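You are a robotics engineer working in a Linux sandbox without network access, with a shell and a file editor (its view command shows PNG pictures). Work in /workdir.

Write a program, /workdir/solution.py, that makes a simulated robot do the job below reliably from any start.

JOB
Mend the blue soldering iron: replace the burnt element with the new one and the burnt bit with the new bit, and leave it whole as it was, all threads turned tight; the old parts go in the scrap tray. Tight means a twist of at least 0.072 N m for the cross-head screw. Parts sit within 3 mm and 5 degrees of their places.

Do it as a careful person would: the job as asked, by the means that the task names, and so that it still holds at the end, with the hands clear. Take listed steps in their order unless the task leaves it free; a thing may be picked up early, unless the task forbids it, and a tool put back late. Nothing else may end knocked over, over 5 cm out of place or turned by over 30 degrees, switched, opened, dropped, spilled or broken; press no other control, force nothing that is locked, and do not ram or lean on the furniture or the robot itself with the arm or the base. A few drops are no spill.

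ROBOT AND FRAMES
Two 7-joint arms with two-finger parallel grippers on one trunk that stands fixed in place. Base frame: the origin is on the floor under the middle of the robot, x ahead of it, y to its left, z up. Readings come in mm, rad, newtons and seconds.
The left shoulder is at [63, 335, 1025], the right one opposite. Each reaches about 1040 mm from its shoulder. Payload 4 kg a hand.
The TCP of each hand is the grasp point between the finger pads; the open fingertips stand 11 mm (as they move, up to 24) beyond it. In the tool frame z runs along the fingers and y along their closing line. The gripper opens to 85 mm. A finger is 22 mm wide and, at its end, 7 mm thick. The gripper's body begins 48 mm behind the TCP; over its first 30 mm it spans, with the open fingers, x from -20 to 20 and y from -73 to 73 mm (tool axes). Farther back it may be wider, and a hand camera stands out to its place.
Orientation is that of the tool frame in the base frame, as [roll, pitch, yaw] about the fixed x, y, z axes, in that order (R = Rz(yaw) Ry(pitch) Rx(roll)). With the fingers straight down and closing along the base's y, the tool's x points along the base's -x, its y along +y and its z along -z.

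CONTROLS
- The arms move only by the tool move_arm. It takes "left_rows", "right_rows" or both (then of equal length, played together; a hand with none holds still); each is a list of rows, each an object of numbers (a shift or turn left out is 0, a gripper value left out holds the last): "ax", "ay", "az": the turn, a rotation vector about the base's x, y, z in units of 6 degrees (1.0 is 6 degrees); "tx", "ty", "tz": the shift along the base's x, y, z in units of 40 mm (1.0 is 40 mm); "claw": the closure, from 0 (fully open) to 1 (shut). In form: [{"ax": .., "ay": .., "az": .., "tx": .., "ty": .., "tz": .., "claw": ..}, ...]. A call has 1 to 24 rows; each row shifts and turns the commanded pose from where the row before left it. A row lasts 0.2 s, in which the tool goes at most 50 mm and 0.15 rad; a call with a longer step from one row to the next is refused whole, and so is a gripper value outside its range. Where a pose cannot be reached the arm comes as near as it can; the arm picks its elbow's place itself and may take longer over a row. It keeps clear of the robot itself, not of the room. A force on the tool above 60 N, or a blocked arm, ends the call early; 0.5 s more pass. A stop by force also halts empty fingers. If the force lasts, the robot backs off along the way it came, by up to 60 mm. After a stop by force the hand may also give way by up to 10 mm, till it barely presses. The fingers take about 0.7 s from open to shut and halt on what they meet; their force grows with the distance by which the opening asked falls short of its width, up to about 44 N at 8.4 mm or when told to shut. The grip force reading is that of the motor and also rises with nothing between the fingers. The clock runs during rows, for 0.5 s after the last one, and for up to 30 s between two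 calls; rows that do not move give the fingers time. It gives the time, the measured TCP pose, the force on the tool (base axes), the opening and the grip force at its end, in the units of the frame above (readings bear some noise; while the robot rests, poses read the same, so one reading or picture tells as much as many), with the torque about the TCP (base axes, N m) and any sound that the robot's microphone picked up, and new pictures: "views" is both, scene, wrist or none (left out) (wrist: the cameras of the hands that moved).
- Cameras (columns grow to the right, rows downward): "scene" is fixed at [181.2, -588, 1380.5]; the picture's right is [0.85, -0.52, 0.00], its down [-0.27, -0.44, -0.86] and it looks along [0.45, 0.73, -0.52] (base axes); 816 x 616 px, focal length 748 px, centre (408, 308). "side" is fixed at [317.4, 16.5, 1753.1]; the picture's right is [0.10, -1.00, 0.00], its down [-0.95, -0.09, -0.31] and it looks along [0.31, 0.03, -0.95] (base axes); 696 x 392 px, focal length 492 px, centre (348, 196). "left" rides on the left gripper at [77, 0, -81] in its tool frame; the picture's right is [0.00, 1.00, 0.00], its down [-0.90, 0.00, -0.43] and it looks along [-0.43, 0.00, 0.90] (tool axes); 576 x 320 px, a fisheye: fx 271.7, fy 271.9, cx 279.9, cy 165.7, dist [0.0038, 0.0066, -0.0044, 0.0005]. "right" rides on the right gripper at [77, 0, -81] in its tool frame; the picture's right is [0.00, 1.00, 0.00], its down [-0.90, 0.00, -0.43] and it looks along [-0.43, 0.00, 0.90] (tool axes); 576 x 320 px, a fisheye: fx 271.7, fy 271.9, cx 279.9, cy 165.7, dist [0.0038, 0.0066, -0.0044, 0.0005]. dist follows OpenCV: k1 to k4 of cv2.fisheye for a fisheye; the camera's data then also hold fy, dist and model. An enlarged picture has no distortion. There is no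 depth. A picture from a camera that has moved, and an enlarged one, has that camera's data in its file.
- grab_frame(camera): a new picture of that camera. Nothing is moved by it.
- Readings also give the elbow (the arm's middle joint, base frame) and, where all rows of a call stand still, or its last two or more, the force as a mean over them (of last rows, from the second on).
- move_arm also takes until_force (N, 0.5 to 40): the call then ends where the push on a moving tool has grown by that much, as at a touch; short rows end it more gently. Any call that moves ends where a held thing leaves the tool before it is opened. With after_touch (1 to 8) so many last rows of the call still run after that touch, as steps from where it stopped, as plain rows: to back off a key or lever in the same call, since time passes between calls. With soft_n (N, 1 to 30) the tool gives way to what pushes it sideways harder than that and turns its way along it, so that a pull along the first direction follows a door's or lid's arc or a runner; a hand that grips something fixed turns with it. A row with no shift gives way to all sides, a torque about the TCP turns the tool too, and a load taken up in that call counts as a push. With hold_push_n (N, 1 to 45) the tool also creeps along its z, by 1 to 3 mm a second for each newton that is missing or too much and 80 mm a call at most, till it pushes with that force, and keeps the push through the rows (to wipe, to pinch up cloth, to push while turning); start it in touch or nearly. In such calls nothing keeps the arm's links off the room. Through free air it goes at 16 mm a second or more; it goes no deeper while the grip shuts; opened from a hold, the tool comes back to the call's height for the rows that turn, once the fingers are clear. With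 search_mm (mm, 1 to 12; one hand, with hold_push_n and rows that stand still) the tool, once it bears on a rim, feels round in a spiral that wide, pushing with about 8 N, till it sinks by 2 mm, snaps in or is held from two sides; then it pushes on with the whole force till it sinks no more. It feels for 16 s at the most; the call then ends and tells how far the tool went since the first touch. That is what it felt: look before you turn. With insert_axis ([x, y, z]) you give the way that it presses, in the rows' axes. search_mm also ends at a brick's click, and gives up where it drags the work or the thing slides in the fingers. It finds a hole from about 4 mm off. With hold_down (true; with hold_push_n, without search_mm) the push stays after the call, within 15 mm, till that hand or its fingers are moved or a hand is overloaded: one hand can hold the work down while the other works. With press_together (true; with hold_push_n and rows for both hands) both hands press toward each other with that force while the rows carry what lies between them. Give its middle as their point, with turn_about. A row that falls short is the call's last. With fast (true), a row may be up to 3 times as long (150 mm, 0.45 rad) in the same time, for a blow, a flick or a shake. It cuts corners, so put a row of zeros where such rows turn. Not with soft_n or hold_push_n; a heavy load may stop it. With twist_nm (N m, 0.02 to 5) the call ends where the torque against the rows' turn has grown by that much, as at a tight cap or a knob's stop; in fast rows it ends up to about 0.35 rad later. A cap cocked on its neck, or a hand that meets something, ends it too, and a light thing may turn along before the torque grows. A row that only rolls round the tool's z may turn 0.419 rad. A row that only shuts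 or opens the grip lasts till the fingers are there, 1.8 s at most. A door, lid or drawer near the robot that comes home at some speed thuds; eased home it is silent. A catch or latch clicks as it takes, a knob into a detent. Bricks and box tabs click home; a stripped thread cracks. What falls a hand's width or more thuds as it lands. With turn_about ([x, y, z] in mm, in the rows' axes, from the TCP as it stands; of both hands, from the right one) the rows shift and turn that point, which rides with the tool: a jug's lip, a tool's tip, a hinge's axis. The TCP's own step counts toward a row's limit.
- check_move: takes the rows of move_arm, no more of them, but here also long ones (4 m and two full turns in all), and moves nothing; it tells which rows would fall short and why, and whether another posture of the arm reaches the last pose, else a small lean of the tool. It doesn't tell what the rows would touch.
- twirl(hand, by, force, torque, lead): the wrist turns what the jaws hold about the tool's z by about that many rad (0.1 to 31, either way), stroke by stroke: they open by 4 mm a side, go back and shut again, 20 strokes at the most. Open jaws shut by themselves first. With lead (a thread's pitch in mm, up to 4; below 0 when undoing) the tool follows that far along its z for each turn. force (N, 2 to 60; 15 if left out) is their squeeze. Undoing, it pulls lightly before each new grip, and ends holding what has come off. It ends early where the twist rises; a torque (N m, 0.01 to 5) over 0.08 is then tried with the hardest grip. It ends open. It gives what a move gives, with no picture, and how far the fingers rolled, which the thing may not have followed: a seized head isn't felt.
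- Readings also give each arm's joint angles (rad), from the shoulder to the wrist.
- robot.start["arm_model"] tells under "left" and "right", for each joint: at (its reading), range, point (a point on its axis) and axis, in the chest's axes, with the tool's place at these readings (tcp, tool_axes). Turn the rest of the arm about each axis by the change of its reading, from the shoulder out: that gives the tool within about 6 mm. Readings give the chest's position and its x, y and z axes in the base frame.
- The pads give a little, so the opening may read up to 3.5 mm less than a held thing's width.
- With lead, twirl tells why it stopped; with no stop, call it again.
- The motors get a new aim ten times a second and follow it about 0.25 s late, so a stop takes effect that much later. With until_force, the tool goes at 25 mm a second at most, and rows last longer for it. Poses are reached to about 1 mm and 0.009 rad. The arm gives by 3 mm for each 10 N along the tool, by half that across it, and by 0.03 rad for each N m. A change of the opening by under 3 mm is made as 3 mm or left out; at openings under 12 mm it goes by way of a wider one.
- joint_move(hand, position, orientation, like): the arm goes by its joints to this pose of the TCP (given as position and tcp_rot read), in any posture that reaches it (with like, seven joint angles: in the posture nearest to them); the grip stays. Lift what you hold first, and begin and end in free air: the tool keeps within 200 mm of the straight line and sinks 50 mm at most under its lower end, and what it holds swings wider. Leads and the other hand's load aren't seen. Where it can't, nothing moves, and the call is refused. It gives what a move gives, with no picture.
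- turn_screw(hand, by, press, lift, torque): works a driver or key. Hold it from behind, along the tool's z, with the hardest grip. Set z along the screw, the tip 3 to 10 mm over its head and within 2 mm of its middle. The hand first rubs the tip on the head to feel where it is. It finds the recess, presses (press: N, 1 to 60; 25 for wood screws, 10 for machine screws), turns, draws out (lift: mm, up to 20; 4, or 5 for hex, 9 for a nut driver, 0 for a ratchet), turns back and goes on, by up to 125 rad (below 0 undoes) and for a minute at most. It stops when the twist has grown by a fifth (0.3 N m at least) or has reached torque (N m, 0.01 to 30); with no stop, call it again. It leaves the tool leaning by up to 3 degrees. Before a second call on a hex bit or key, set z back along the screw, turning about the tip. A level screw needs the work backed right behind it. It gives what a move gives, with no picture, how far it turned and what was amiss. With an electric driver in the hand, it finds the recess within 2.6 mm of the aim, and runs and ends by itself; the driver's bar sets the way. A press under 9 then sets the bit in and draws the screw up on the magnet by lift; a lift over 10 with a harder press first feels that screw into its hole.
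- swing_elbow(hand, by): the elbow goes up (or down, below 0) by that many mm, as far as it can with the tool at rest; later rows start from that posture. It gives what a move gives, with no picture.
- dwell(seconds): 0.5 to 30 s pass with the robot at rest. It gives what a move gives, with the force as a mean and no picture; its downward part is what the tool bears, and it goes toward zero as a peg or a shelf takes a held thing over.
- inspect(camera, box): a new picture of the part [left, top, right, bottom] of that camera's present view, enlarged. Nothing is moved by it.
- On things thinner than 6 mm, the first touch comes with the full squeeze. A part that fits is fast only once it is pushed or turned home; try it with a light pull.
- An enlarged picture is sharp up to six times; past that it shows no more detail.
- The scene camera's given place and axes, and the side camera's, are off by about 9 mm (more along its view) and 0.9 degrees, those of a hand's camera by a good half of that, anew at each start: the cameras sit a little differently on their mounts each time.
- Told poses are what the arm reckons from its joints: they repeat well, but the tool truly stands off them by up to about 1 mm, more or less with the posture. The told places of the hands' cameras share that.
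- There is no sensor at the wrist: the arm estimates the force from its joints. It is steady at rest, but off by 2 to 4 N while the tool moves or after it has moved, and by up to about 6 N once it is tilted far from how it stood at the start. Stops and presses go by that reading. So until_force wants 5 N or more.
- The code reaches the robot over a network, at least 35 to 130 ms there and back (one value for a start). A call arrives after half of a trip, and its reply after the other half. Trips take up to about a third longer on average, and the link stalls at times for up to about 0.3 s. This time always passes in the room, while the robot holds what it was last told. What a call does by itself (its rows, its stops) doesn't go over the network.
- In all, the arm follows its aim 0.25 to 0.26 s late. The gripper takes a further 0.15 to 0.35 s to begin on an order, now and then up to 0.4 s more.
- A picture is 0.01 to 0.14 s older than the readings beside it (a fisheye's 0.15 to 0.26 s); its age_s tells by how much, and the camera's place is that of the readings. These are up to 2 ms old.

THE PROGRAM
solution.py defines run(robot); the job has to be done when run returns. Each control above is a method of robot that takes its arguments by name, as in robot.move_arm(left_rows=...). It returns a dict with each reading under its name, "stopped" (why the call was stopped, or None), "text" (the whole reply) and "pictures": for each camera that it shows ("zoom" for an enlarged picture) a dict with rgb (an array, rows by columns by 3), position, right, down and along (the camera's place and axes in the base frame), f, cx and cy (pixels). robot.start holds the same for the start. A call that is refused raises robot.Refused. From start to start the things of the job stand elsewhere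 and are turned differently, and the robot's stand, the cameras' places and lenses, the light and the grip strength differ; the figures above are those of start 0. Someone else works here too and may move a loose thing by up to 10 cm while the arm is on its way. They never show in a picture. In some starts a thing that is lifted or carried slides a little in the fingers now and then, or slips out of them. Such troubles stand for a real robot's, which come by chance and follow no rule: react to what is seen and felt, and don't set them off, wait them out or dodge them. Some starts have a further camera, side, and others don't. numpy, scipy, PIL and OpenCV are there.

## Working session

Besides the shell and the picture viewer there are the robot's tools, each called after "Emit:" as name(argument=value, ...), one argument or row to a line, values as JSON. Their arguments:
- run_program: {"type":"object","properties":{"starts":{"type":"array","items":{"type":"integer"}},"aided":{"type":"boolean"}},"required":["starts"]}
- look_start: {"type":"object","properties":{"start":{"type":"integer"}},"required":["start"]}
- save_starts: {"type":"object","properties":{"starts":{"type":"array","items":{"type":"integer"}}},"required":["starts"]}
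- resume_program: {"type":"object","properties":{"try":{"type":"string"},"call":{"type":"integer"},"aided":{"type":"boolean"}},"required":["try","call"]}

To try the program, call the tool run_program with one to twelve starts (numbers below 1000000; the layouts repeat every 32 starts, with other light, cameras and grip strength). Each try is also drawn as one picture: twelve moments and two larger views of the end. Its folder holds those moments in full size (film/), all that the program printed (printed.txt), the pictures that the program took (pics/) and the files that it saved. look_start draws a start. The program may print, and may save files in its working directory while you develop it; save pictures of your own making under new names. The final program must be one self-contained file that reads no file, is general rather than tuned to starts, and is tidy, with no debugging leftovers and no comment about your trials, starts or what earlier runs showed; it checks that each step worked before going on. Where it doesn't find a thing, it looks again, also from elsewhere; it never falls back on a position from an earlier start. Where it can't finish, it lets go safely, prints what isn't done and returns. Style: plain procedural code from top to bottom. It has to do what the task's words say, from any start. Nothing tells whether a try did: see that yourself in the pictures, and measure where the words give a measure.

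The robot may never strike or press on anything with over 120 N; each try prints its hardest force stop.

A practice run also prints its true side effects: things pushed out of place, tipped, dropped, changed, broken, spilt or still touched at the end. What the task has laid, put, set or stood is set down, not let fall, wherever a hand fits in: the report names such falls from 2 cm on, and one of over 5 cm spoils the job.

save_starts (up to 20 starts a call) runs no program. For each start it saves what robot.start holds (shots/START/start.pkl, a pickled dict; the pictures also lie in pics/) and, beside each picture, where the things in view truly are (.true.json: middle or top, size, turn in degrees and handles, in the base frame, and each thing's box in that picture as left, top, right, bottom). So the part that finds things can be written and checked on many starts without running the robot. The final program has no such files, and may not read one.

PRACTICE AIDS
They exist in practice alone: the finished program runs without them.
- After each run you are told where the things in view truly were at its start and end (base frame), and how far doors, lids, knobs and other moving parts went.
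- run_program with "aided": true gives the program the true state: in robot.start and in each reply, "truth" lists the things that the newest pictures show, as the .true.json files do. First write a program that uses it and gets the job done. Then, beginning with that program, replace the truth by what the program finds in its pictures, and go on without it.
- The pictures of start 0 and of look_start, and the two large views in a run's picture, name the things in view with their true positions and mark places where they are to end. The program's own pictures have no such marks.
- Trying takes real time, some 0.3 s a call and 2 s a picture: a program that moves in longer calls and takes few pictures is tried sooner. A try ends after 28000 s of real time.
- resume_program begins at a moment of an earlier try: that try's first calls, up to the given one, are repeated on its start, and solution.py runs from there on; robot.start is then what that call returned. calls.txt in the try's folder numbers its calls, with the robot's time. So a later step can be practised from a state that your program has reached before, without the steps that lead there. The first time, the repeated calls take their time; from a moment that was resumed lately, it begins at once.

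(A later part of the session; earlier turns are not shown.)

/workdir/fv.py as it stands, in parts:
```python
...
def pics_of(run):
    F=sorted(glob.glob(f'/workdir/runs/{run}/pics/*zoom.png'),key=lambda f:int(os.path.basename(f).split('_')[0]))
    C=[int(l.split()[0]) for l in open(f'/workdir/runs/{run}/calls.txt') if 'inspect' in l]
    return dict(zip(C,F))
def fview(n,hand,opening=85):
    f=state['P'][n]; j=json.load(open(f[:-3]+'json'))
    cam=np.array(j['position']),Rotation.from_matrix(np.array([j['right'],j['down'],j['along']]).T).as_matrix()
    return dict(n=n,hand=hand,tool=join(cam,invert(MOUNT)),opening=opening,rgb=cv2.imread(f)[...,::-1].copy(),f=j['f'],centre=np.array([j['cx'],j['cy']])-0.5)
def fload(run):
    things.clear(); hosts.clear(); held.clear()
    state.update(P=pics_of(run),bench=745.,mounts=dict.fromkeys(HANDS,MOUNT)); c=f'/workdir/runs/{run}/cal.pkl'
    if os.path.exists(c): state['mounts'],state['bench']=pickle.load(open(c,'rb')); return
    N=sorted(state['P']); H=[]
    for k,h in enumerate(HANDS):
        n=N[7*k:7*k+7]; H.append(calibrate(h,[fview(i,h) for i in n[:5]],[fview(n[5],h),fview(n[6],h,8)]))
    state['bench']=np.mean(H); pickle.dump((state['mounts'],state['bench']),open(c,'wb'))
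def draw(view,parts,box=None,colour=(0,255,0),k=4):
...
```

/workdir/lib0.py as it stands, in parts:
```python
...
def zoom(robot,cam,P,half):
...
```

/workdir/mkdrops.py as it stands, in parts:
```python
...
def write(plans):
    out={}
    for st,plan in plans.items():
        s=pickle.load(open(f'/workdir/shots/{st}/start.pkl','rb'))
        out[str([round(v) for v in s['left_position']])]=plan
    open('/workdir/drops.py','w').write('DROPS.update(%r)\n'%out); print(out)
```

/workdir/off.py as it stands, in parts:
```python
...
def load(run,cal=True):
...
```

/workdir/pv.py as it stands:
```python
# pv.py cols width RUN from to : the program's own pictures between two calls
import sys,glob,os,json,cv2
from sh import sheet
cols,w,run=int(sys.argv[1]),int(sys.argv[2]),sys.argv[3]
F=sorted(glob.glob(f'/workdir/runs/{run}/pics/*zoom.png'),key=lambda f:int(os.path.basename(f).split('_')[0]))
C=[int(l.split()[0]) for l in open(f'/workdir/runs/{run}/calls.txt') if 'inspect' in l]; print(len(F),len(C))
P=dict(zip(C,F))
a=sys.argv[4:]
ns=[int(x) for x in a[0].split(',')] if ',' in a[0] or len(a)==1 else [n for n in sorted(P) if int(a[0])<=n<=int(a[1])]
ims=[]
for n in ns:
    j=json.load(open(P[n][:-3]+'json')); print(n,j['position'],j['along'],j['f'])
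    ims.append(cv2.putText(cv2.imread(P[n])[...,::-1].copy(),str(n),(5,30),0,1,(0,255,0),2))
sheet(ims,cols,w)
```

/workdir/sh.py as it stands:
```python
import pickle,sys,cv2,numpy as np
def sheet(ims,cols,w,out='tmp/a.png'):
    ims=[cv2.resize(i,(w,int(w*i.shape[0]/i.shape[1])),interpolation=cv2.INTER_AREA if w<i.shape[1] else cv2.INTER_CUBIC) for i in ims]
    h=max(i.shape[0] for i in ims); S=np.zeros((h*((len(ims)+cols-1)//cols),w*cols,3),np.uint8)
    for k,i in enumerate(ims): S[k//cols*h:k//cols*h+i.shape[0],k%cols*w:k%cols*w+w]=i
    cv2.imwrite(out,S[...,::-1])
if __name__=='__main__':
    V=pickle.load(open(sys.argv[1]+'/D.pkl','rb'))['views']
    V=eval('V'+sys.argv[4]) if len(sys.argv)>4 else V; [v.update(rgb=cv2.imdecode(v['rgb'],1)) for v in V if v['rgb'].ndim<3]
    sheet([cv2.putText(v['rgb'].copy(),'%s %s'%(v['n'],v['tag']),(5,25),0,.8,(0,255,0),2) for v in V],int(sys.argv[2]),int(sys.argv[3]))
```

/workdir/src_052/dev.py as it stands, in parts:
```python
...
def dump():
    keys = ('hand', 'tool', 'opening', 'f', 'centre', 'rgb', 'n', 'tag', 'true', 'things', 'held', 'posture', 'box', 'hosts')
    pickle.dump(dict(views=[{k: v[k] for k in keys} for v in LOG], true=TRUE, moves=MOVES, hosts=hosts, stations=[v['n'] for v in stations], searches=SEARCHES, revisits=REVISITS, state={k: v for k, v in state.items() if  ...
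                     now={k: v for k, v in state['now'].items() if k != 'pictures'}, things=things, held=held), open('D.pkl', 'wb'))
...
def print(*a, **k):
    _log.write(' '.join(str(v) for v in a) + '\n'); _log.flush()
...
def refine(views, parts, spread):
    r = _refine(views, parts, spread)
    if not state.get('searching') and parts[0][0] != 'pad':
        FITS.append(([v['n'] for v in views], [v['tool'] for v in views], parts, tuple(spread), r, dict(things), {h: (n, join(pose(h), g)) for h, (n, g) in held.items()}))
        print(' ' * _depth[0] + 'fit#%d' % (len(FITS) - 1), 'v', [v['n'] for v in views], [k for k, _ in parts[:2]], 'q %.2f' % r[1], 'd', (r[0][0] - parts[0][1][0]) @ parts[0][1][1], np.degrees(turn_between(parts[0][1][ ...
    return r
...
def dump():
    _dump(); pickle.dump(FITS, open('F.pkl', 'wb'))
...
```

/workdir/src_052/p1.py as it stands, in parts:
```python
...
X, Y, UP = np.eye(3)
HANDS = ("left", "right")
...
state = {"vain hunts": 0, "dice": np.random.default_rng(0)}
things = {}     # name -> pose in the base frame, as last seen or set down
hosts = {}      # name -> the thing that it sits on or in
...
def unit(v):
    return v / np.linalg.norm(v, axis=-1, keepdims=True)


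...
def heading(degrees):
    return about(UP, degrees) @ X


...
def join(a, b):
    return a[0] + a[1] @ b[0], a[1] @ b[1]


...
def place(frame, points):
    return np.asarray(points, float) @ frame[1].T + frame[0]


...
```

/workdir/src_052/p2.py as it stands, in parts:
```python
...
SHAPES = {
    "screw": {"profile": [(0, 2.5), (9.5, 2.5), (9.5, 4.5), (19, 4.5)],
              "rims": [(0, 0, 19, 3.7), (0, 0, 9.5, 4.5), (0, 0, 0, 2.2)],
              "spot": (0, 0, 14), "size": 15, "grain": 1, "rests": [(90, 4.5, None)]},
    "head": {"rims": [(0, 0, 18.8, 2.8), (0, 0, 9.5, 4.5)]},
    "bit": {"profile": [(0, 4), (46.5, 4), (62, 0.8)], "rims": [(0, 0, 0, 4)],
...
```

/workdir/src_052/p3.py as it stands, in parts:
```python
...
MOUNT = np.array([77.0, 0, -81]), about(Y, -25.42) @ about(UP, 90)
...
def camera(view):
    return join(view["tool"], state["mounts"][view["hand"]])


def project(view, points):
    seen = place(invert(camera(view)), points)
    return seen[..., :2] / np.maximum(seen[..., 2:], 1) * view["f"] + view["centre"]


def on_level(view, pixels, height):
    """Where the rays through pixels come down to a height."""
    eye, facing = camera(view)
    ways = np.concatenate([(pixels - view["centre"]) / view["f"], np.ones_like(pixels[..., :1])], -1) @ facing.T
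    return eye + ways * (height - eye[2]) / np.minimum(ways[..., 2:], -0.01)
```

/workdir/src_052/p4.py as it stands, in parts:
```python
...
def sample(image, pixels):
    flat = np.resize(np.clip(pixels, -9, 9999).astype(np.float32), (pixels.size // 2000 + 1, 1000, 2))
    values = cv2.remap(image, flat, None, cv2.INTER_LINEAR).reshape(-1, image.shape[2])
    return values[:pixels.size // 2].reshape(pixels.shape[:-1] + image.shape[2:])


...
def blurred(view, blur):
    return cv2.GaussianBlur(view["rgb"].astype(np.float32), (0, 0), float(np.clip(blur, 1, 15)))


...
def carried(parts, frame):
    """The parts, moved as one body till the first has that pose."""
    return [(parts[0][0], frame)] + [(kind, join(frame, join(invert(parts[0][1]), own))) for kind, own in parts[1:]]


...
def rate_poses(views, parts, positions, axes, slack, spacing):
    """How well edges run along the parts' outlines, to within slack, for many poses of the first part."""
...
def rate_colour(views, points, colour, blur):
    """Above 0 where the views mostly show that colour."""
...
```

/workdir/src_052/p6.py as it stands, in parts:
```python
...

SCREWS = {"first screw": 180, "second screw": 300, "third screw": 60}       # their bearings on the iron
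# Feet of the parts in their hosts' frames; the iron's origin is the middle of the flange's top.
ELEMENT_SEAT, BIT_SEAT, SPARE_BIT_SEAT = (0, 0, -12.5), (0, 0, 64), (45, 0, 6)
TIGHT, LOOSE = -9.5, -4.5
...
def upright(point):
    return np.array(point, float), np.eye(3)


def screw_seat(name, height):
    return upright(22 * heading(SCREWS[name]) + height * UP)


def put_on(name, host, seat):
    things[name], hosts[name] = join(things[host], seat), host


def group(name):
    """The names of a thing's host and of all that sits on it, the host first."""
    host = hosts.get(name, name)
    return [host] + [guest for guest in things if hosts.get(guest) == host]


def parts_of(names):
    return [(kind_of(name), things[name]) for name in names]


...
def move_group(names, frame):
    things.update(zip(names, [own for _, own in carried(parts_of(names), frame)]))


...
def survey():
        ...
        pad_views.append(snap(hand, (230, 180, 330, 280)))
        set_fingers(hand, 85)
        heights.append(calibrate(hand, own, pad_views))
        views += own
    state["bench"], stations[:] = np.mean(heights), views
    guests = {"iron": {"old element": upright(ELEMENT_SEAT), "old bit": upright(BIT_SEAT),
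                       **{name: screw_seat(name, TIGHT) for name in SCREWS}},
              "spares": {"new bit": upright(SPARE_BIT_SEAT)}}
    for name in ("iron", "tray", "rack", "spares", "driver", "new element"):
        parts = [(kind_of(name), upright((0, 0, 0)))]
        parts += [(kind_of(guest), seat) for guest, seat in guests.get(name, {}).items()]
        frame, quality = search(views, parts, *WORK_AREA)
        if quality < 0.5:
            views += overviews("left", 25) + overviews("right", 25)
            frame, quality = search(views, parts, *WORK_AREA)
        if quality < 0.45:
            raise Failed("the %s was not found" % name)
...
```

View /workdir/tmp/a.png

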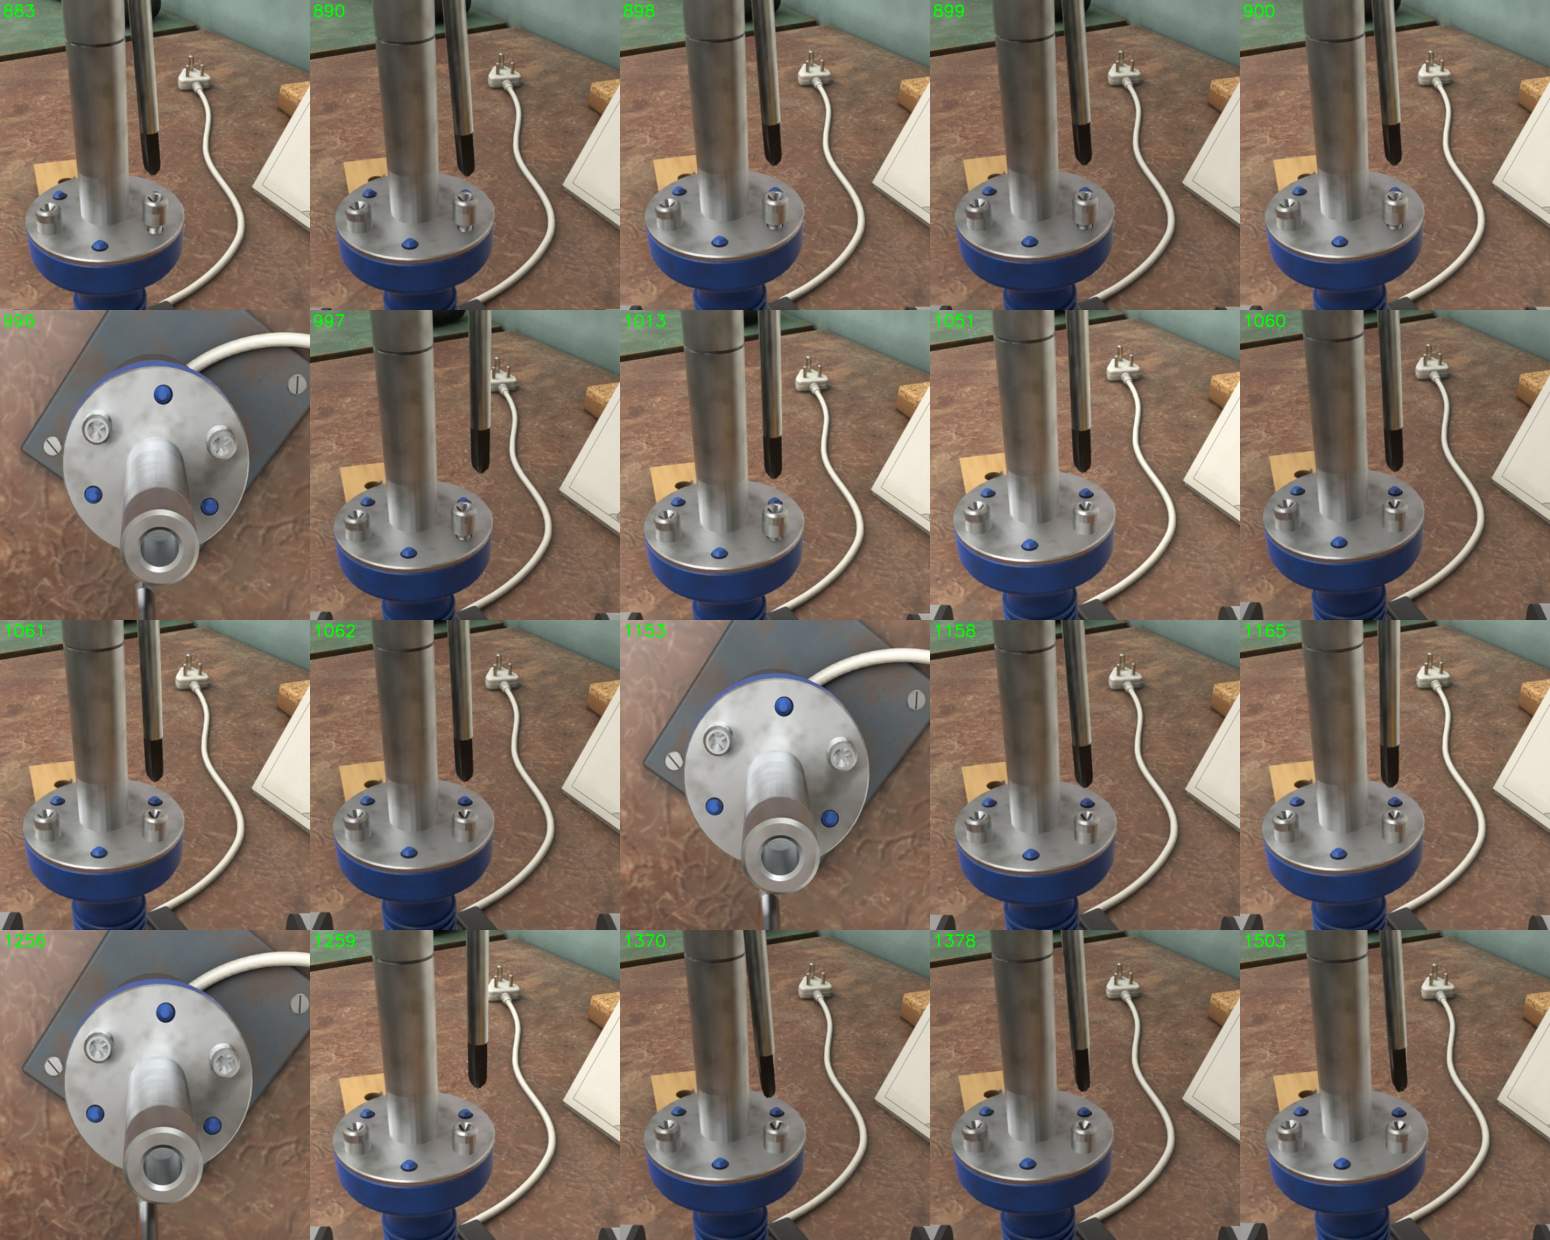

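```bash
cd /workdir && cat > t1.py <<'E'
exec(open('/workdir/fv.py').read())
from sh import sheet
fload('051_start1010'); ims=[]
for n in (883,890,898,899,997,1013,1051,1060,1061,1158,1165,1259,1370,1378,1503):
    v=fview(n,'right',60); things.clear(); hosts.clear()
    things['iron']=upright((575,20,882)); put_on('new element','iron',upright(ELEMENT_SEAT))
    for s in SCREWS: put_on(s,'iron',screw_seat(s,TIGHT if s=='first screw' or n>1040 and s=='second screw' else LOOSE))
    fr,q=refine([v],parts_of(group('iron')),(2,2,2,0,0,0.3)); move_group(group('iron'),fr)
    seat=join(things['iron'],screw_seat('second screw',TIGHT)); feet=seat[0]+np.outer(np.arange(-1.5,6.5,0.1),UP)
    score = rate_poses([v], [("head", seat)], feet, np.tile(seat[1], (len(feet), 1, 1)), 0.3, 0.7)
    peaks = score == maximum_filter1d(score, 21)
    fits = [refine([v], [("screw", (foot, seat[1]))], (0.6, 0.6, 0.1, 1.5, 1.5, 0)) for foot in feet[peaks]]
    k=np.argmax(score[peaks] * [quality for _, quality in fits])
    print(n,'iron %.2f'%q,fr[0],[('%.1f'%(f[0]-seat[0])[2],'%.1f'%s,'%.2f'%qq) for s,(f,qq) in zip(score[peaks],fits)],k)
    ims.append(draw(v,[('screw',fits[k][0])],(fits[k][0][0]+12*UP,60),k=3))
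sheet(ims,5,310)
E
python t1.py
```

```text
883 iron 0.71 [575.27  19.47 882.21] [('-0.9', '7.8', '0.15'), ('1.5', '0.7', '0.16'), ('4.6', '13.8', '0.34')] 2
890 iron 0.70 [575.23  19.32 882.24] [('-1.5', '4.7', '0.13'), ('1.4', '2.9', '0.05'), ('4.0', '15.2', '0.33')] 2
898 iron 0.70 [575.24  19.38 882.29] [('-0.6', '0.4', '0.21'), ('0.8', '3.0', '0.18'), ('3.3', '13.6', '0.34'), ('6.1', '2.0', '0.04')] 2
899 iron 0.69 [575.22  19.35 882.29] [('-0.6', '0.2', '0.23'), ('0.9', '2.6', '0.24'), ('3.3', '12.6', '0.34'), ('6.1', '2.3', '0.06')] 2
997 iron 0.70 [574.9   19.24 882.17] [('-0.7', '-0.4', '0.16'), ('0.8', '1.4', '0.16'), ('3.4', '13.1', '0.30'), ('5.4', '4.1', '0.06')] 2
1013 iron 0.71 [574.98  19.38 882.09] [('0.1', '1.4', '0.18'), ('2.7', '16.6', '0.37'), ('5.0', '8.9', '0.21')] 1
1051 iron 0.73 [574.96  19.47 882.15] [('0.0', '12.1', '0.38'), ('2.4', '1.4', '0.09'), ('4.8', '19.3', '0.10')] 0
1060 iron 0.72 [574.94  19.38 882.12] [('0.0', '9.1', '0.22'), ('2.4', '2.2', '0.06'), ('4.8', '18.4', '0.12')] 2
1061 iron 0.72 [574.95  19.38 882.13] [('0.0', '9.5', '0.20'), ('2.6', '1.9', '0.07'), ('4.8', '18.6', '0.11')] 2
1158 iron 0.70 [575.18  19.5  882.21] [('0.1', '10.9', '0.24'), ('2.6', '2.0', '0.07'), ('5.0', '18.7', '0.11')] 0
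1165 iron 0.67 [575.17  19.48 882.19] [('0.2', '12.3', '0.20'), ('2.5', '2.2', '0.08'), ('5.1', '18.9', '0.17')] 2
1259 iron 0.71 [574.99  19.2  882.31] [('0.1', '11.5', '0.21'), ('2.6', '2.2', '0.07'), ('4.9', '19.4', '0.12')] 0
1370 iron 0.68 [575.13  19.53 882.27] [('0.2', '12.3', '0.22'), ('2.5', '3.4', '0.10'), ('5.1', '18.8', '0.15')] 2
1378 iron 0.70 [575.12  19.53 882.28] [('0.1', '11.4', '0.28'), ('2.5', '1.9', '0.06'), ('5.0', '19.8', '0.13')] 0
1503 iron 0.72 [575.02  19.33 882.11] [('0.1', '12.3', '0.29'), ('2.1', '0.3', '0.10'), ('4.9', '18.6', '0.10')] 0
```

View /workdir/tmp/a.png

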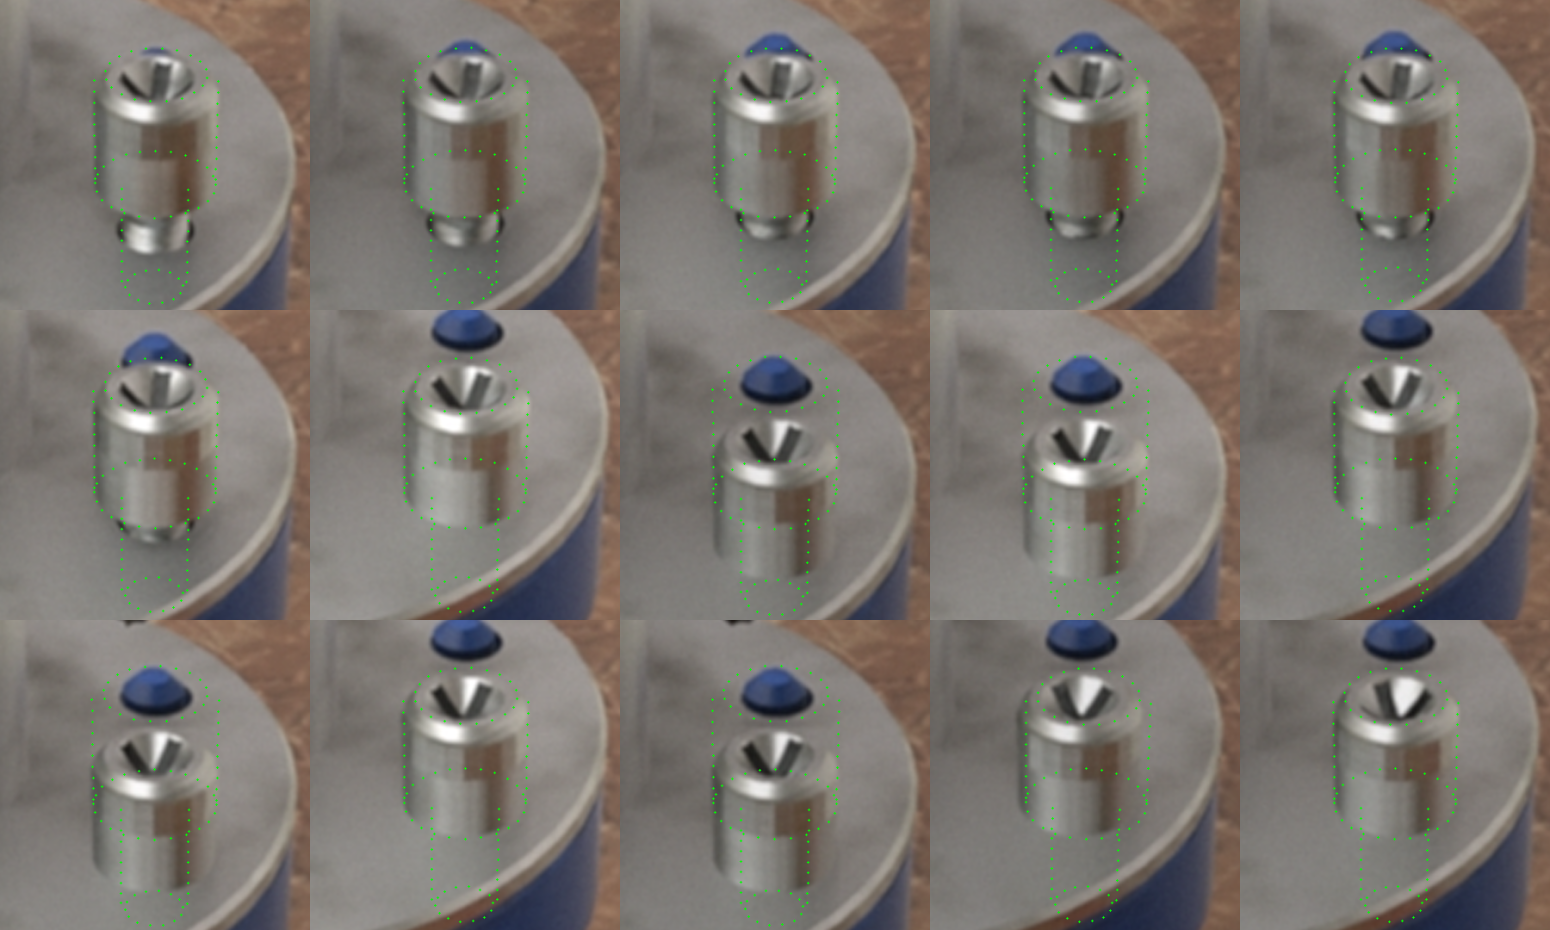

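```bash
cd /workdir && for r in runs/*; do n=$(grep -c inspect $r/calls.txt 2>/dev/null); m=$(ls $r/pics 2>/dev/null | grep -c zoom.png); [ "${n:-0}" -gt 70 ] && echo -n "$(basename $r):$n/$m "; done; echo; cat src/dev.py | head -120; df -h /workdir | tail -1
```

```text
023_start2:105/105 025_start5:92/92 027_start1:80/80 027_start3:153/153 027_start5:114/114 028_start0:183/183 028_start1:196/196 028_start2:181/181 028_start5:239/239 029_start0:260/260 029_start17:127/127 029_start27:273/273 029_start6:95/95 030_start11:199/199 030_start30:155/155 030_start38:180/180 030_start48:200/200 031_start21:324/324 031_start28:409/409 031_start4:199/199 031_start9:494/494 032_start13:1109/1109 032_start18:1034/1034 032_start26:1324/1324 032_start7:1403/1403 033_start13:154/154 033_start18:239/239 033_start26:191/191 033_start7:204/204 034_start16:295/295 034_start27:342/342 034_start3:266/266 034_start5:274/274 035_start1001:249/249 035_start1002:362/362 035_start1003:264/264 035_start1004:189/189 044_start1005:192/192 044_start1006:192/192 044_start1007:192/192 044_start1008:278/278 048_start1008:139/10 050_start1001:130/130 050_start1002:436/436 050_start1006:130/130 050_start1008:132/132 051_start1009:193/193 051_start1010:300/300 051_start1011:465/465 051_start1012:191/191 


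# ================= development only
import pickle
np.set_printoptions(precision=2, suppress=True, linewidth=200)
TRUE = {}
PEEK = True
LOG = []
MOVES = []
_call = call
def call(name, **args):
    if time.time() > state.get('until', 1e18): state['until'] = 1e18; raise TimeUp()
    r = _call(name, **args)
    state['calls'] = state.get('calls', 0) + 1
    seen = {}
    for t in r.get('truth') or []:
        seen.setdefault(t['name'], []).append(t)
    TRUE.update(seen)
    if 'left_position' in r and name != 'inspect': MOVES.append((state['calls'], name, r['time_s'], {k: r[k] for k in r if k.startswith(('left_', 'right_'))}))
    if r.get('stopped'): print('   STOP', state['calls'], name, r['stopped'].replace('the force on the tool changed by as much as was asked','TOUCH').split('; the commanded')[0][:130])
    extra = [l for l in r['text'].split('\n') if not l.startswith(('left_', 'right_', 'chest', 'time_s', 'stopped', 'truth', 'left joints', 'right joints', 'stops so far')) and l.strip()]
    if extra and name not in ('inspect', 'grab_frame'): print('   TEXT', name, [e[:200] for e in extra])
    return r
_snap = snap
def snap(hand, box):
    before = state['now']['time_s']
    v = _snap(hand, box)
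    if state['now']['time_s'] == before and not state.get('warned'): print('INSPECT HAS NO READINGS'); state['warned'] = 1
    v['n'] = state['calls']; v['tag'] = state.get('tag'); v['true'] = {k: list(t) for k, t in TRUE.items()}
    v['things'] = dict(things); v['hosts'] = dict(hosts); v['held'] = dict(held)
    LOG.append(dict(v, rgb=cv2.imencode('.jpg', v['rgb'], [cv2.IMWRITE_JPEG_QUALITY, 97, cv2.IMWRITE_JPEG_SAMPLING_FACTOR, cv2.IMWRITE_JPEG_SAMPLING_FACTOR_444])[1]))
    return v
def say(tag, h):
    print(tag, 'c', state['calls'], 't', state['now']['time_s'], h, pose(h)[0], 'F', reading(h, 'wrist_force'), 'M', reading(h, 'moment'), 'w', width(h), 'q', reading(h, 'joint angles'))
def dump():
    keys = ('hand', 'tool', 'opening', 'f', 'centre', 'rgb', 'n', 'tag', 'true', 'things', 'held', 'posture', 'box', 'hosts')
    pickle.dump(dict(views=[{k: v[k] for k in keys} for v in LOG], true=TRUE, moves=MOVES, hosts=hosts, stations=[v['n'] for v in stations], searches=SEARCHES, revisits=REVISITS, state={k: v for k, v in state.items() if k not in ('robot', 'now', 'first views')},
                     now={k: v for k, v in state['now'].items() if k != 'pictures'}, things=things, held=held), open('D.pkl', 'wb'))
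_log = open('log.txt', 'w')
def print(*a, **k):
    _log.write(' '.join(str(v) for v in a) + '\n'); _log.flush()
def nearest(name, xy):
    return min(TRUE[name], key=lambda t: np.hypot(*(np.array(t['centre'][:2]) - xy[:2])))
def _fmt(x):
    if isinstance(x, tuple) and len(x) == 2 and isinstance(x[1], np.ndarray) and x[1].shape == (3, 3):
        return '<%s z%s>' % (np.round(x[0], 1), np.round(x[1][:, 2], 3))
    if isinstance(x, np.ndarray) and x.ndim == 2: return ''
    if isinstance(x, dict): return 'view%s' % x.get('n') if 'rgb' in x else str(x)
    if isinstance(x, (list, tuple)): return '(' + ','.join(_fmt(v) for v in x[:4]) + (',..)' if len(x) > 4 else ')')
    if isinstance(x, (float, np.floating)): return '%.2f' % x
    return str(x)
_depth = [0]
def trace(name, after=None, args=True, pre=False):
    f = globals()[name]
    def g(*a, **k):
        if pre: print(' ' * _depth[0] + '>' + name, _fmt(a) if args else '', 'c', state.get('calls'), 't', state['now']['time_s'])
        _depth[0] += 1
        try: r = f(*a, **k)
        finally: _depth[0] -= 1
        if not pre or r is not None or after: print(' ' * _depth[0] + name, _fmt(a) if args and not pre else '', '->', _fmt(r), after(r, *a, **k) if after else '')
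        return r
    globals()[name] = g
FITS = []
_refine = refine
def refine(views, parts, spread):
    r = _refine(views, parts, spread)
    if not state.get('searching') and parts[0][0] != 'pad':
        FITS.append(([v['n'] for v in views], [v['tool'] for v in views], parts, tuple(spread), r, dict(things), {h: (n, join(pose(h), g)) for h, (n, g) in held.items()}))
        print(' ' * _depth[0] + 'fit#%d' % (len(FITS) - 1), 'v', [v['n'] for v in views], [k for k, _ in parts[:2]], 'q %.2f' % r[1], 'd', (r[0][0] - parts[0][1][0]) @ parts[0][1][1], np.degrees(turn_between(parts[0][1][1], r[0][1])) @ parts[0][1][1])
    return r
_search = search
def search(*a):
    state['searching'] = True
    r = _search(*a)
    state['searching'] = False
    clue = a[4]['n'] if len(a) > 4 and a[4] else None
    SEARCHES.append(([v['n'] for v in a[0]], a[1], a[2], a[3], clue, r, dict(things), dict(hosts), state.get('tag')))
    print(' ' * _depth[0] + 'search#%d' % (len(SEARCHES) - 1), a[1][0][0], [v['n'] for v in a[0]][:3], np.round(a[2]), np.round(a[3]), clue, _fmt(r))
    return r
SEARCHES, REVISITS = [], []
_changes = changes
def changes(before, view):
    r = _changes(before, view); REVISITS.append((before['n'], view['n']))
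    print(' ' * _depth[0] + 'revisit', before['n'], view['n'], int(r.sum()))
    return r
class TimeUp(Exception): pass
_rate = rate_routes
_begin = begin_route
def begin_route(hand, routes, opening, skip=(), extra=0, near=None, limit=12):
    c, p = _rate(hand, routes, opening, skip, near); b = int(np.argmin(c + extra))
    if c[b] > 2.5: print(' ' * _depth[0] + 'route', hand, b, 'cost %.1f' % c[b], routes[b][0][0], p[b])
    globals()['rate_routes'] = lambda *a: (c, p)
    try: return _begin(hand, routes, opening, skip, extra, None, limit)
    finally: globals()['rate_routes'] = _rate
TN = {'old bit': 'burnt bit', 'old element': 'burnt element', 'driver': 'cross screwdriver'}
def truth(name, p):
    n = 'cross-head screw' if 'screw' in name else TN.get(name, name)
    if n not in TRUE: return ''
    t = nearest(n, p); return 'TRUE %s %s tilt %s yaw %s' % (t['centre'], t.get('foot_top_z'), t.get('tilt'), t.get('yaw'))
def hf(h): return join(pose(h), held[h][1]) if h in held else None
for n in ('take', 'lay_in_the_open', 'set_in_the_open', 'deliver', 'pass_driver', 'drive', 'hunt'): trace(n, pre=True, args=n != 'deliver')
trace('choose_grip', args=False)
trace('grip_and_lift', args=False, after=lambda r, h, *a: 'w %s F %s' % (width(h), reading(h, 'wrist_force')))
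trace('lower_into', args=False, after=lambda r, h, g, d: 'foot-goal %s F %s %s' % (hf(h)[0] - g[0], reading(h, 'wrist_force'), truth(held[h][0], g[0])))
trace('stroke', args=False, after=lambda r, n, *a, **k: 't %s %s' % (state['now']['time_s'], truth(n, things[n][0])))
_spin = spin_driver
def spin_driver(axis, degrees, rise=0, **how):
    if rise: print('  pressed', 'tip-head', (place(pose('left'), driver_tip()) - place(things[state['screw']], (0, 0, 19))), 'F', reading('left', 'wrist_force'), 'M', reading('left', 'moment'), how, 'undone %.2f' % undone[state['screw']])
    r = _spin(axis, degrees, rise, **how)
    if rise and PEEK:
        look('right', place(things[state['screw']], (0, 0, 20)), 20); print('  PEEK', state['calls'], truth(state['screw'], things[state['screw']][0]), truth('driver', things[state['screw']][0]))
    if rise: print('  spun', 'tip-head', (place(pose('left'), driver_tip()) - place(things[state['screw']], (0, 0, 19))), 'F', reading('left', 'wrist_force'), 'M', reading('left', 'moment'))
    return r
_drive = drive
def drive(name, way):
    state['screw'] = name
    return _drive(name, way)
_js = joint_step
def joint_step(hand, angles):
    r = _js(hand, angles)
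/dev/vda        252G   12G   70G  15% /
```

```bash
cd /workdir && cat > t_w1.py <<'E'
# gather the watch views of earlier runs
exec(open('/workdir/fv.py').read())
from multiprocessing import Pool
def job(run):
    cv2.setNumThreads(1)
    state.update(P=pics_of(run),bench=740.,mounts=dict.fromkeys(HANDS,MOUNT)); out=[]; last=None
    for n,f in state['P'].items():
        j=json.load(open(f[:-3]+'json'))
        if not(880<j['f']<1200 and 980<j['position'][2]<1020 and -0.64<j['along'][2]<-0.57): continue
        v=fview(n,'right',60); aim=on_level(v,np.array(v['rgb'].shape[1::-1])/2,882+25)
        things.clear(); hosts.clear()
        if last is None or np.linalg.norm(last[0]-camera(v)[0])>0.5:
            best=None
            for x in (575,625):
                for y in (-30,20,70):
                    if np.linalg.norm(aim[:2]-(x,y))>45: continue
                    fr=upright((x,y,882)); parts=[('iron',fr),('element',join(fr,upright(ELEMENT_SEAT)))]
                    r=refine([v],parts,(4,4,4,0.3,0.3,1)); r=refine([v],carried(parts,r[0]),(1,1,1,0.3,0.3,1))
                    if best is None or r[1]>best[1]: best=r
            if best is None or best[1]<0.55: continue
            last=camera(v)[0],best[0]
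        fr=last[1]
        name=min(SCREWS,key=lambda s:np.linalg.norm(project(v,place(fr,22*heading(SCREWS[s])+25*UP))-288))
        if np.linalg.norm(project(v,place(fr,22*heading(SCREWS[name])+25*UP))-288)>50: continue
        out.append((run,n,fr,name))
    print(run,len(out),flush=True); return out
R=[os.path.basename(r) for r in sorted(glob.glob('runs/0[2-5]*')) if os.path.basename(r)[:3]>='028' and len(glob.glob(r+'/pics/*zoom.png'))>100 and '032' not in r]
with Pool(2) as P: W=sum(P.map(job,R,1),[])
pickle.dump(W,open('tmp/W.pkl','wb'))
E
time timeout 570 python t_w1.py | tr '\n' ' '
```

```text
028_start0 0 028_start2 48 028_start1 0 029_start0 0 028_start5 134 029_start17 46 029_start27 0 030_start11 43 030_start30 43 030_start38 0 031_start21 44 031_start28 43 031_start4 0 031_start9 43 030_start48 0 033_start18 44 033_start26 44 033_start13 0 034_start16 0 033_start7 44 034_start27 0 034_start5 86 034_start3 0 035_start1001 103 035_start1003 40 035_start1004 84 035_start1002 78 044_start1005 0 044_start1007 83 044_start1006 0 050_start1001 40 050_start1002 13 044_start1008 0 050_start1006 0 050_start1008 0 051_start1009 83 051_start1011 40 051_start1010 118 051_start1012 83 
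real	1m55.362s
user	3m20.509s
sys	0m17.225s
```

```bash
cd /workdir && python - <<'E'
s=open('t_w1.py').read()
s=s.replace("""            for x in (575,625):
                for y in (-30,20,70):
                    if np.linalg.norm(aim[:2]-(x,y))>45: continue
""","""            for x in (525,575,625,675):
                for y in (-80,-30,20,70,120):
                    if np.linalg.norm(aim[:2]-(x,y))>45: continue
""")
open('t_w1.py','w').write(s)
E
python - <<'E'
import json,glob
for st in range(32):
    for f in glob.glob(f'/workdir/shots/{st}/pics/*.true.json'):
        j=json.load(open(f)); j=j if isinstance(j,list) else j.get('things',j)
        t=[t for t in j if t['name']=='burnt element']
        if t: print(st,t[0]['centre'][:2],end='; '); break
E
python pv.py 4 300 044_start1008 200 215
```

```text
0 [625.0, 120.0]; 1 [575.0, 120.0]; 2 [625.0, 20.0]; 3 [675.0, 70.0]; 4 [675.0, 70.0]; 5 [625.0, -30.0]; 6 [675.0, 120.0]; 7 [625.0, 70.0]; 8 [675.0, 70.0]; 9 [575.0, 70.0]; 10 [625.0, 20.0]; 11 [575.0, 20.0]; 12 [625.0, 70.0]; 13 [575.0, 120.0]; 14 [575.0, 120.0]; 15 [625.0, 20.0]; 16 [575.0, 120.0]; 17 [575.0, -30.0]; 18 [575.0, 20.0]; 19 [575.0, 20.0]; 20 [625.0, -30.0]; 21 [625.0, -30.0]; 22 [575.0, 120.0]; 23 [625.0, 70.0]; 24 [675.0, 120.0]; 25 [625.0, -30.0]; 26 [575.0, -30.0]; 27 [625.0, 170.0]; 28 [625.0, 20.0]; 29 [575.0, 70.0]; 30 [625.0, 70.0]; 31 [575.0, 70.0]; 278 278
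204 [580.5, -33.3, 999.3] [-0.1367, 0.7812, -0.609] 1061.2
213 [580.5, -33.3, 999.3] [-0.1367, 0.7812, -0.6091] 1060.3
```

```bash
cd /workdir && sed -i 's/for y in (-80,-30,20,70,120):/for y in (-30,20,70,120,170):/; s/for x in (525,575,625,675):/for x in (575,625,675):/' t_w1.py && time timeout 570 python t_w1.py | tr '\n' ' '
```

```text
028_start0 65 028_start1 78 028_start2 48 029_start0 0 029_start17 46 028_start5 134 029_start27 39 030_start11 43 030_start30 43 030_start38 90 031_start21 44 030_start48 95 031_start28 43 031_start4 43 031_start9 43 033_start18 44 033_start13 47 033_start26 44 034_start16 0 033_start7 44 034_start27 85 034_start3 84 034_start5 86 035_start1001 103 035_start1002 78 035_start1003 40 035_start1004 84 044_start1005 83 044_start1006 84 044_start1007 83 050_start1001 40 050_start1002 13 044_start1008 109 050_start1006 41 050_start1008 40 051_start1009 83 051_start1011 40 051_start1010 118 051_start1012 83 
real	1m19.645s
user	2m23.226s
sys	0m12.916s
```

```bash
cd /workdir && cat > t_w2.py <<'E'
exec(open('/workdir/fv.py').read())
from multiprocessing import Pool
SHAPES['screw2']=dict(SHAPES['screw'],rims=[(0,0,19,2.7),(0,0,18,4.5),(0,0,9.5,4.5)])
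W=pickle.load(open('tmp/W.pkl','rb'))
def job(run):
    cv2.setNumThreads(1)
    state.update(P=pics_of(run),bench=740.,mounts=dict.fromkeys(HANDS,MOUNT)); out=[]
    for r,n,fr,name in W:
        if r!=run: continue
        v=fview(n,'right',60); things.clear(); hosts.clear(); things['iron']=fr; put_on('new element','iron',upright(ELEMENT_SEAT))
        seat=join(fr,screw_seat(name,TIGHT)); feet=seat[0]+np.outer(np.arange(-1.5,6.5,0.1),UP)
        score = rate_poses([v], [("head", seat)], feet, np.tile(seat[1], (len(feet), 1, 1)), 0.3, 0.7)
        blue=rate_colour([v],feet+18.8*UP,'blue',0.7)
        peaks = np.flatnonzero(score == maximum_filter1d(score, 21)); peaks=peaks[np.argsort(-score[peaks])[:3]]; C=[]
        for k in peaks:
            if score[k]<0.25*score.max(): continue
            f,q=refine([v], [("screw", (feet[k], seat[1]))], (0.6, 0.6, 0.1, 1.5, 1.5, 0))
            f2,q2=refine([v], [("screw2", (feet[k], seat[1]))], (0.6, 0.6, 0.1, 1.5, 1.5, 0))
            side=unit(np.cross(UP,seat[0]-camera(v)[0]))
            C.append((feet[k][2]-seat[0][2],score[k],q,q2,blue[k],(place(f,19*UP)-seat[0])@side,(place(f2,19*UP)-seat[0])@side))
        c=project(v,seat[0]+15*UP).astype(int); crop=np.pad(v['rgb'],((60,60),(60,60),(0,0)))[c[1]:c[1]+120,c[0]:c[0]+120]
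        hole=seat[0]+9.5*UP; g=blurred(v,2)
        out.append(dict(run=run,n=n,name=name,C=np.array(C),score=score,blue=blue,crop=crop,hole=sample(g,project(v,hole[None]))[0],
            ring=np.median(sample(g,project(v,place(fr,[27*heading(b) for b in range(0,360,10)]))),0)))
    return out
with Pool(2) as P: R=sum(P.map(job,list(dict.fromkeys(w[0] for w in W)),1),[])
pickle.dump(R,open('tmp/W2.pkl','wb'))
E
time python t_w2.py
```

```text
real	3m28.613s
user	6m41.087s
sys	0m6.471s
```

```bash
cd /workdir && cat > t_w3.py <<'E'
import pickle,numpy as np,cv2
from sh import sheet
R=pickle.load(open('tmp/W2.pkl','rb')); np.set_printoptions(precision=2,suppress=True,linewidth=170)
for r in R:
    C=r['C']; r['old']=C[np.argmax(C[:,1]*C[:,2])]; r['new']=C[np.argmax(C[:,1]*C[:,3]*(C[:,4]<=0))]
    r['dark']=r['hole'].mean()/r['ring'].mean()
for run in dict.fromkeys(r['run'] for r in R):
    S=[r for r in R if r['run']==run]; o=np.array([r['old'] for r in S]); n=np.array([r['new'] for r in S]); d=np.array([r['dark'] for r in S])
    print('%-14s %3d q %s q2 %s score %s dark %s differ %d lat %.2f %.2f'%(run,len(S),np.percentile(o[:,2],(0,10,50)),np.percentile(n[:,3],(0,10,50)),np.percentile(n[:,1],(0,10,50)).round(),np.percentile(d,(0,10,50)),(abs(o[:,0]-n[:,0])>1).sum(),np.median(abs(np.diff(o[:,5]))),np.median(abs(np.diff(n[:,6])))))
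def show(S):
    sheet([cv2.putText(cv2.putText(cv2.resize(r['crop'],(240,240)),'%s %d'%(r['run'].replace('_start',' '),r['n']),(2,14),0,0.5,(0,255,0),1),'h%.1f/%.1f q%.2f %.2f s%.0f d%.2f'%(r['old'][0],r['new'][0],r['old'][2],r['new'][3],r['new'][1],r['dark']),(2,232),0,0.42,(0,255,0),1) for r in S],7,220)
show(sorted(R,key=lambda r:r['new'][3])[:28]+sorted(R,key=lambda r:r['dark'])[:7])
E
python t_w3.py
```

```text
028_start0      65 q [0.32 0.34 0.44] q2 [0.33 0.44 0.52] score [12. 14. 24.] dark [0.46 0.49 0.69] differ 0 lat 0.03 0.03
028_start1      78 q [0.32 0.38 0.54] q2 [0.33 0.49 0.57] score [18. 21. 28.] dark [0.4  0.43 0.56] differ 0 lat 0.03 0.04
028_start2      48 q [0.35 0.43 0.53] q2 [0.34 0.44 0.55] score [17. 22. 28.] dark [0.34 0.4  0.61] differ 0 lat 0.03 0.03
028_start5     134 q [0.36 0.42 0.48] q2 [0.47 0.52 0.57] score [18. 23. 26.] dark [0.39 0.44 0.48] differ 0 lat 0.04 0.04
029_start17     46 q [0.32 0.39 0.52] q2 [0.36 0.4  0.49] score [16. 20. 28.] dark [0.37 0.41 0.62] differ 0 lat 0.03 0.03
029_start27     39 q [0.29 0.39 0.47] q2 [0.29 0.42 0.5 ] score [13. 16. 27.] dark [0.47 0.51 0.61] differ 0 lat 0.04 0.05
030_start11     43 q [0.36 0.41 0.48] q2 [0.49 0.51 0.57] score [18. 21. 24.] dark [0.74 0.75 0.96] differ 0 lat 0.05 0.05
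030_start30     43 q [0.38 0.46 0.5 ] q2 [0.42 0.46 0.55] score [14. 17. 29.] dark [0.32 0.34 0.53] differ 0 lat 0.05 0.05
030_start38     90 q [0.37 0.44 0.51] q2 [0.45 0.55 0.59] score [17. 24. 31.] dark [0.36 0.42 0.47] differ 0 lat 0.04 0.05
030_start48     95 q [0.36 0.45 0.56] q2 [0.33 0.52 0.6 ] score [18. 21. 30.] dark [0.41 0.48 0.58] differ 0 lat 0.05 0.05
031_start21     44 q [0.33 0.41 0.5 ] q2 [0.34 0.4  0.54] score [20. 23. 27.] dark [0.47 0.49 0.68] differ 0 lat 0.04 0.05
031_start28     43 q [0.32 0.41 0.51] q2 [0.44 0.48 0.57] score [21. 23. 27.] dark [0.6  0.64 0.72] differ 0 lat 0.04 0.03
031_start4      43 q [0.35 0.38 0.49] q2 [0.34 0.37 0.51] score [18. 21. 24.] dark [0.47 0.52 0.64] differ 0 lat 0.05 0.05
031_start9      43 q [0.38 0.43 0.49] q2 [0.47 0.5  0.56] score [15. 21. 24.] dark [0.53 0.59 0.99] differ 0 lat 0.03 0.03
033_start13     47 q [0.12 0.18 0.5 ] q2 [0.14 0.18 0.5 ] score [10. 10. 21.] dark [0.29 0.3  0.69] differ 4 lat 0.03 0.03
033_start18     44 q [0.38 0.47 0.52] q2 [0.46 0.49 0.54] score [14. 17. 21.] dark [0.59 0.61 0.98] differ 0 lat 0.05 0.06
033_start26     44 q [0.39 0.46 0.55] q2 [0.45 0.52 0.57] score [23. 24. 29.] dark [0.42 0.44 0.6 ] differ 0 lat 0.03 0.03
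033_start7      44 q [0.35 0.39 0.49] q2 [0.45 0.48 0.53] score [19. 21. 24.] dark [0.56 0.62 0.76] differ 0 lat 0.03 0.05
034_start27     85 q [0.35 0.44 0.55] q2 [0.42 0.48 0.59] score [22. 26. 30.] dark [0.46 0.5  0.6 ] differ 0 lat 0.05 0.04
034_start3      84 q [0.32 0.4  0.52] q2 [0.33 0.46 0.55] score [18. 24. 30.] dark [0.35 0.41 0.5 ] differ 0 lat 0.04 0.04
034_start5      86 q [0.11 0.41 0.48] q2 [0.15 0.5  0.56] score [ 8. 12. 25.] dark [0.16 0.39 0.56] differ 0 lat 0.04 0.05
035_start1001  103 q [0.29 0.35 0.48] q2 [0.35 0.38 0.52] score [ 8. 16. 27.] dark [0.35 0.43 0.58] differ 0 lat 0.04 0.05
035_start1002   78 q [0.08 0.25 0.43] q2 [0.08 0.35 0.49] score [ 9. 11. 24.] dark [0.17 0.49 0.58] differ 0 lat 0.04 0.05
035_start1003   40 q [0.33 0.37 0.53] q2 [0.43 0.44 0.55] score [15. 16. 27.] dark [0.47 0.49 0.64] differ 0 lat 0.04 0.04
035_start1004   84 q [0.22 0.39 0.47] q2 [0.32 0.43 0.53] score [10. 16. 23.] dark [0.57 0.6  0.93] differ 0 lat 0.04 0.04
044_start1005   83 q [0.37 0.41 0.54] q2 [0.34 0.51 0.58] score [19. 25. 32.] dark [0.31 0.35 0.5 ] differ 0 lat 0.04 0.04
044_start1006   84 q [0.28 0.38 0.48] q2 [0.33 0.42 0.54] score [10. 16. 23.] dark [0.43 0.49 0.91] differ 0 lat 0.04 0.04
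044_start1007   83 q [0.22 0.32 0.47] q2 [0.32 0.38 0.52] score [ 7. 11. 20.] dark [0.6  0.67 1.05] differ 0 lat 0.04 0.04
044_start1008  109 q [0.12 0.43 0.54] q2 [0.08 0.52 0.57] score [ 4. 26. 31.] dark [0.22 0.56 0.66] differ 2 lat 0.04 0.04
050_start1001   40 q [0.3  0.37 0.49] q2 [0.37 0.39 0.5 ] score [15. 17. 28.] dark [0.42 0.47 0.62] differ 0 lat 0.05 0.06
050_start1002   13 q [0.37 0.41 0.47] q2 [0.39 0.42 0.49] score [16. 17. 22.] dark [0.52 0.56 0.61] differ 0 lat 0.02 0.04
050_start1006   41 q [0.38 0.43 0.5 ] q2 [0.48 0.51 0.55] score [16. 20. 23.] dark [0.43 0.46 0.93] differ 0 lat 0.04 0.05
050_start1008   40 q [0.35 0.39 0.54] q2 [0.31 0.39 0.56] score [21. 24. 27.] dark [0.53 0.57 0.71] differ 0 lat 0.04 0.05
051_start1009   83 q [0.26 0.36 0.48] q2 [0.37 0.42 0.52] score [10. 14. 21.] dark [0.51 0.6  0.81] differ 0 lat 0.03 0.03
051_start1010  118 q [0.11 0.22 0.46] q2 [0.23 0.3  0.5 ] score [ 8. 11. 19.] dark [0.59 0.66 0.93] differ 4 lat 0.05 0.04
051_start1011   40 q [0.4  0.45 0.55] q2 [0.47 0.51 0.56] score [20. 20. 29.] dark [0.49 0.52 0.59] differ 0 lat 0.04 0.04
051_start1012   83 q [0.36 0.4  0.54] q2 [0.41 0.51 0.58] score [19. 23. 29.] dark [0.48 0.59 0.71] differ 0 lat 0.04 0.05
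```

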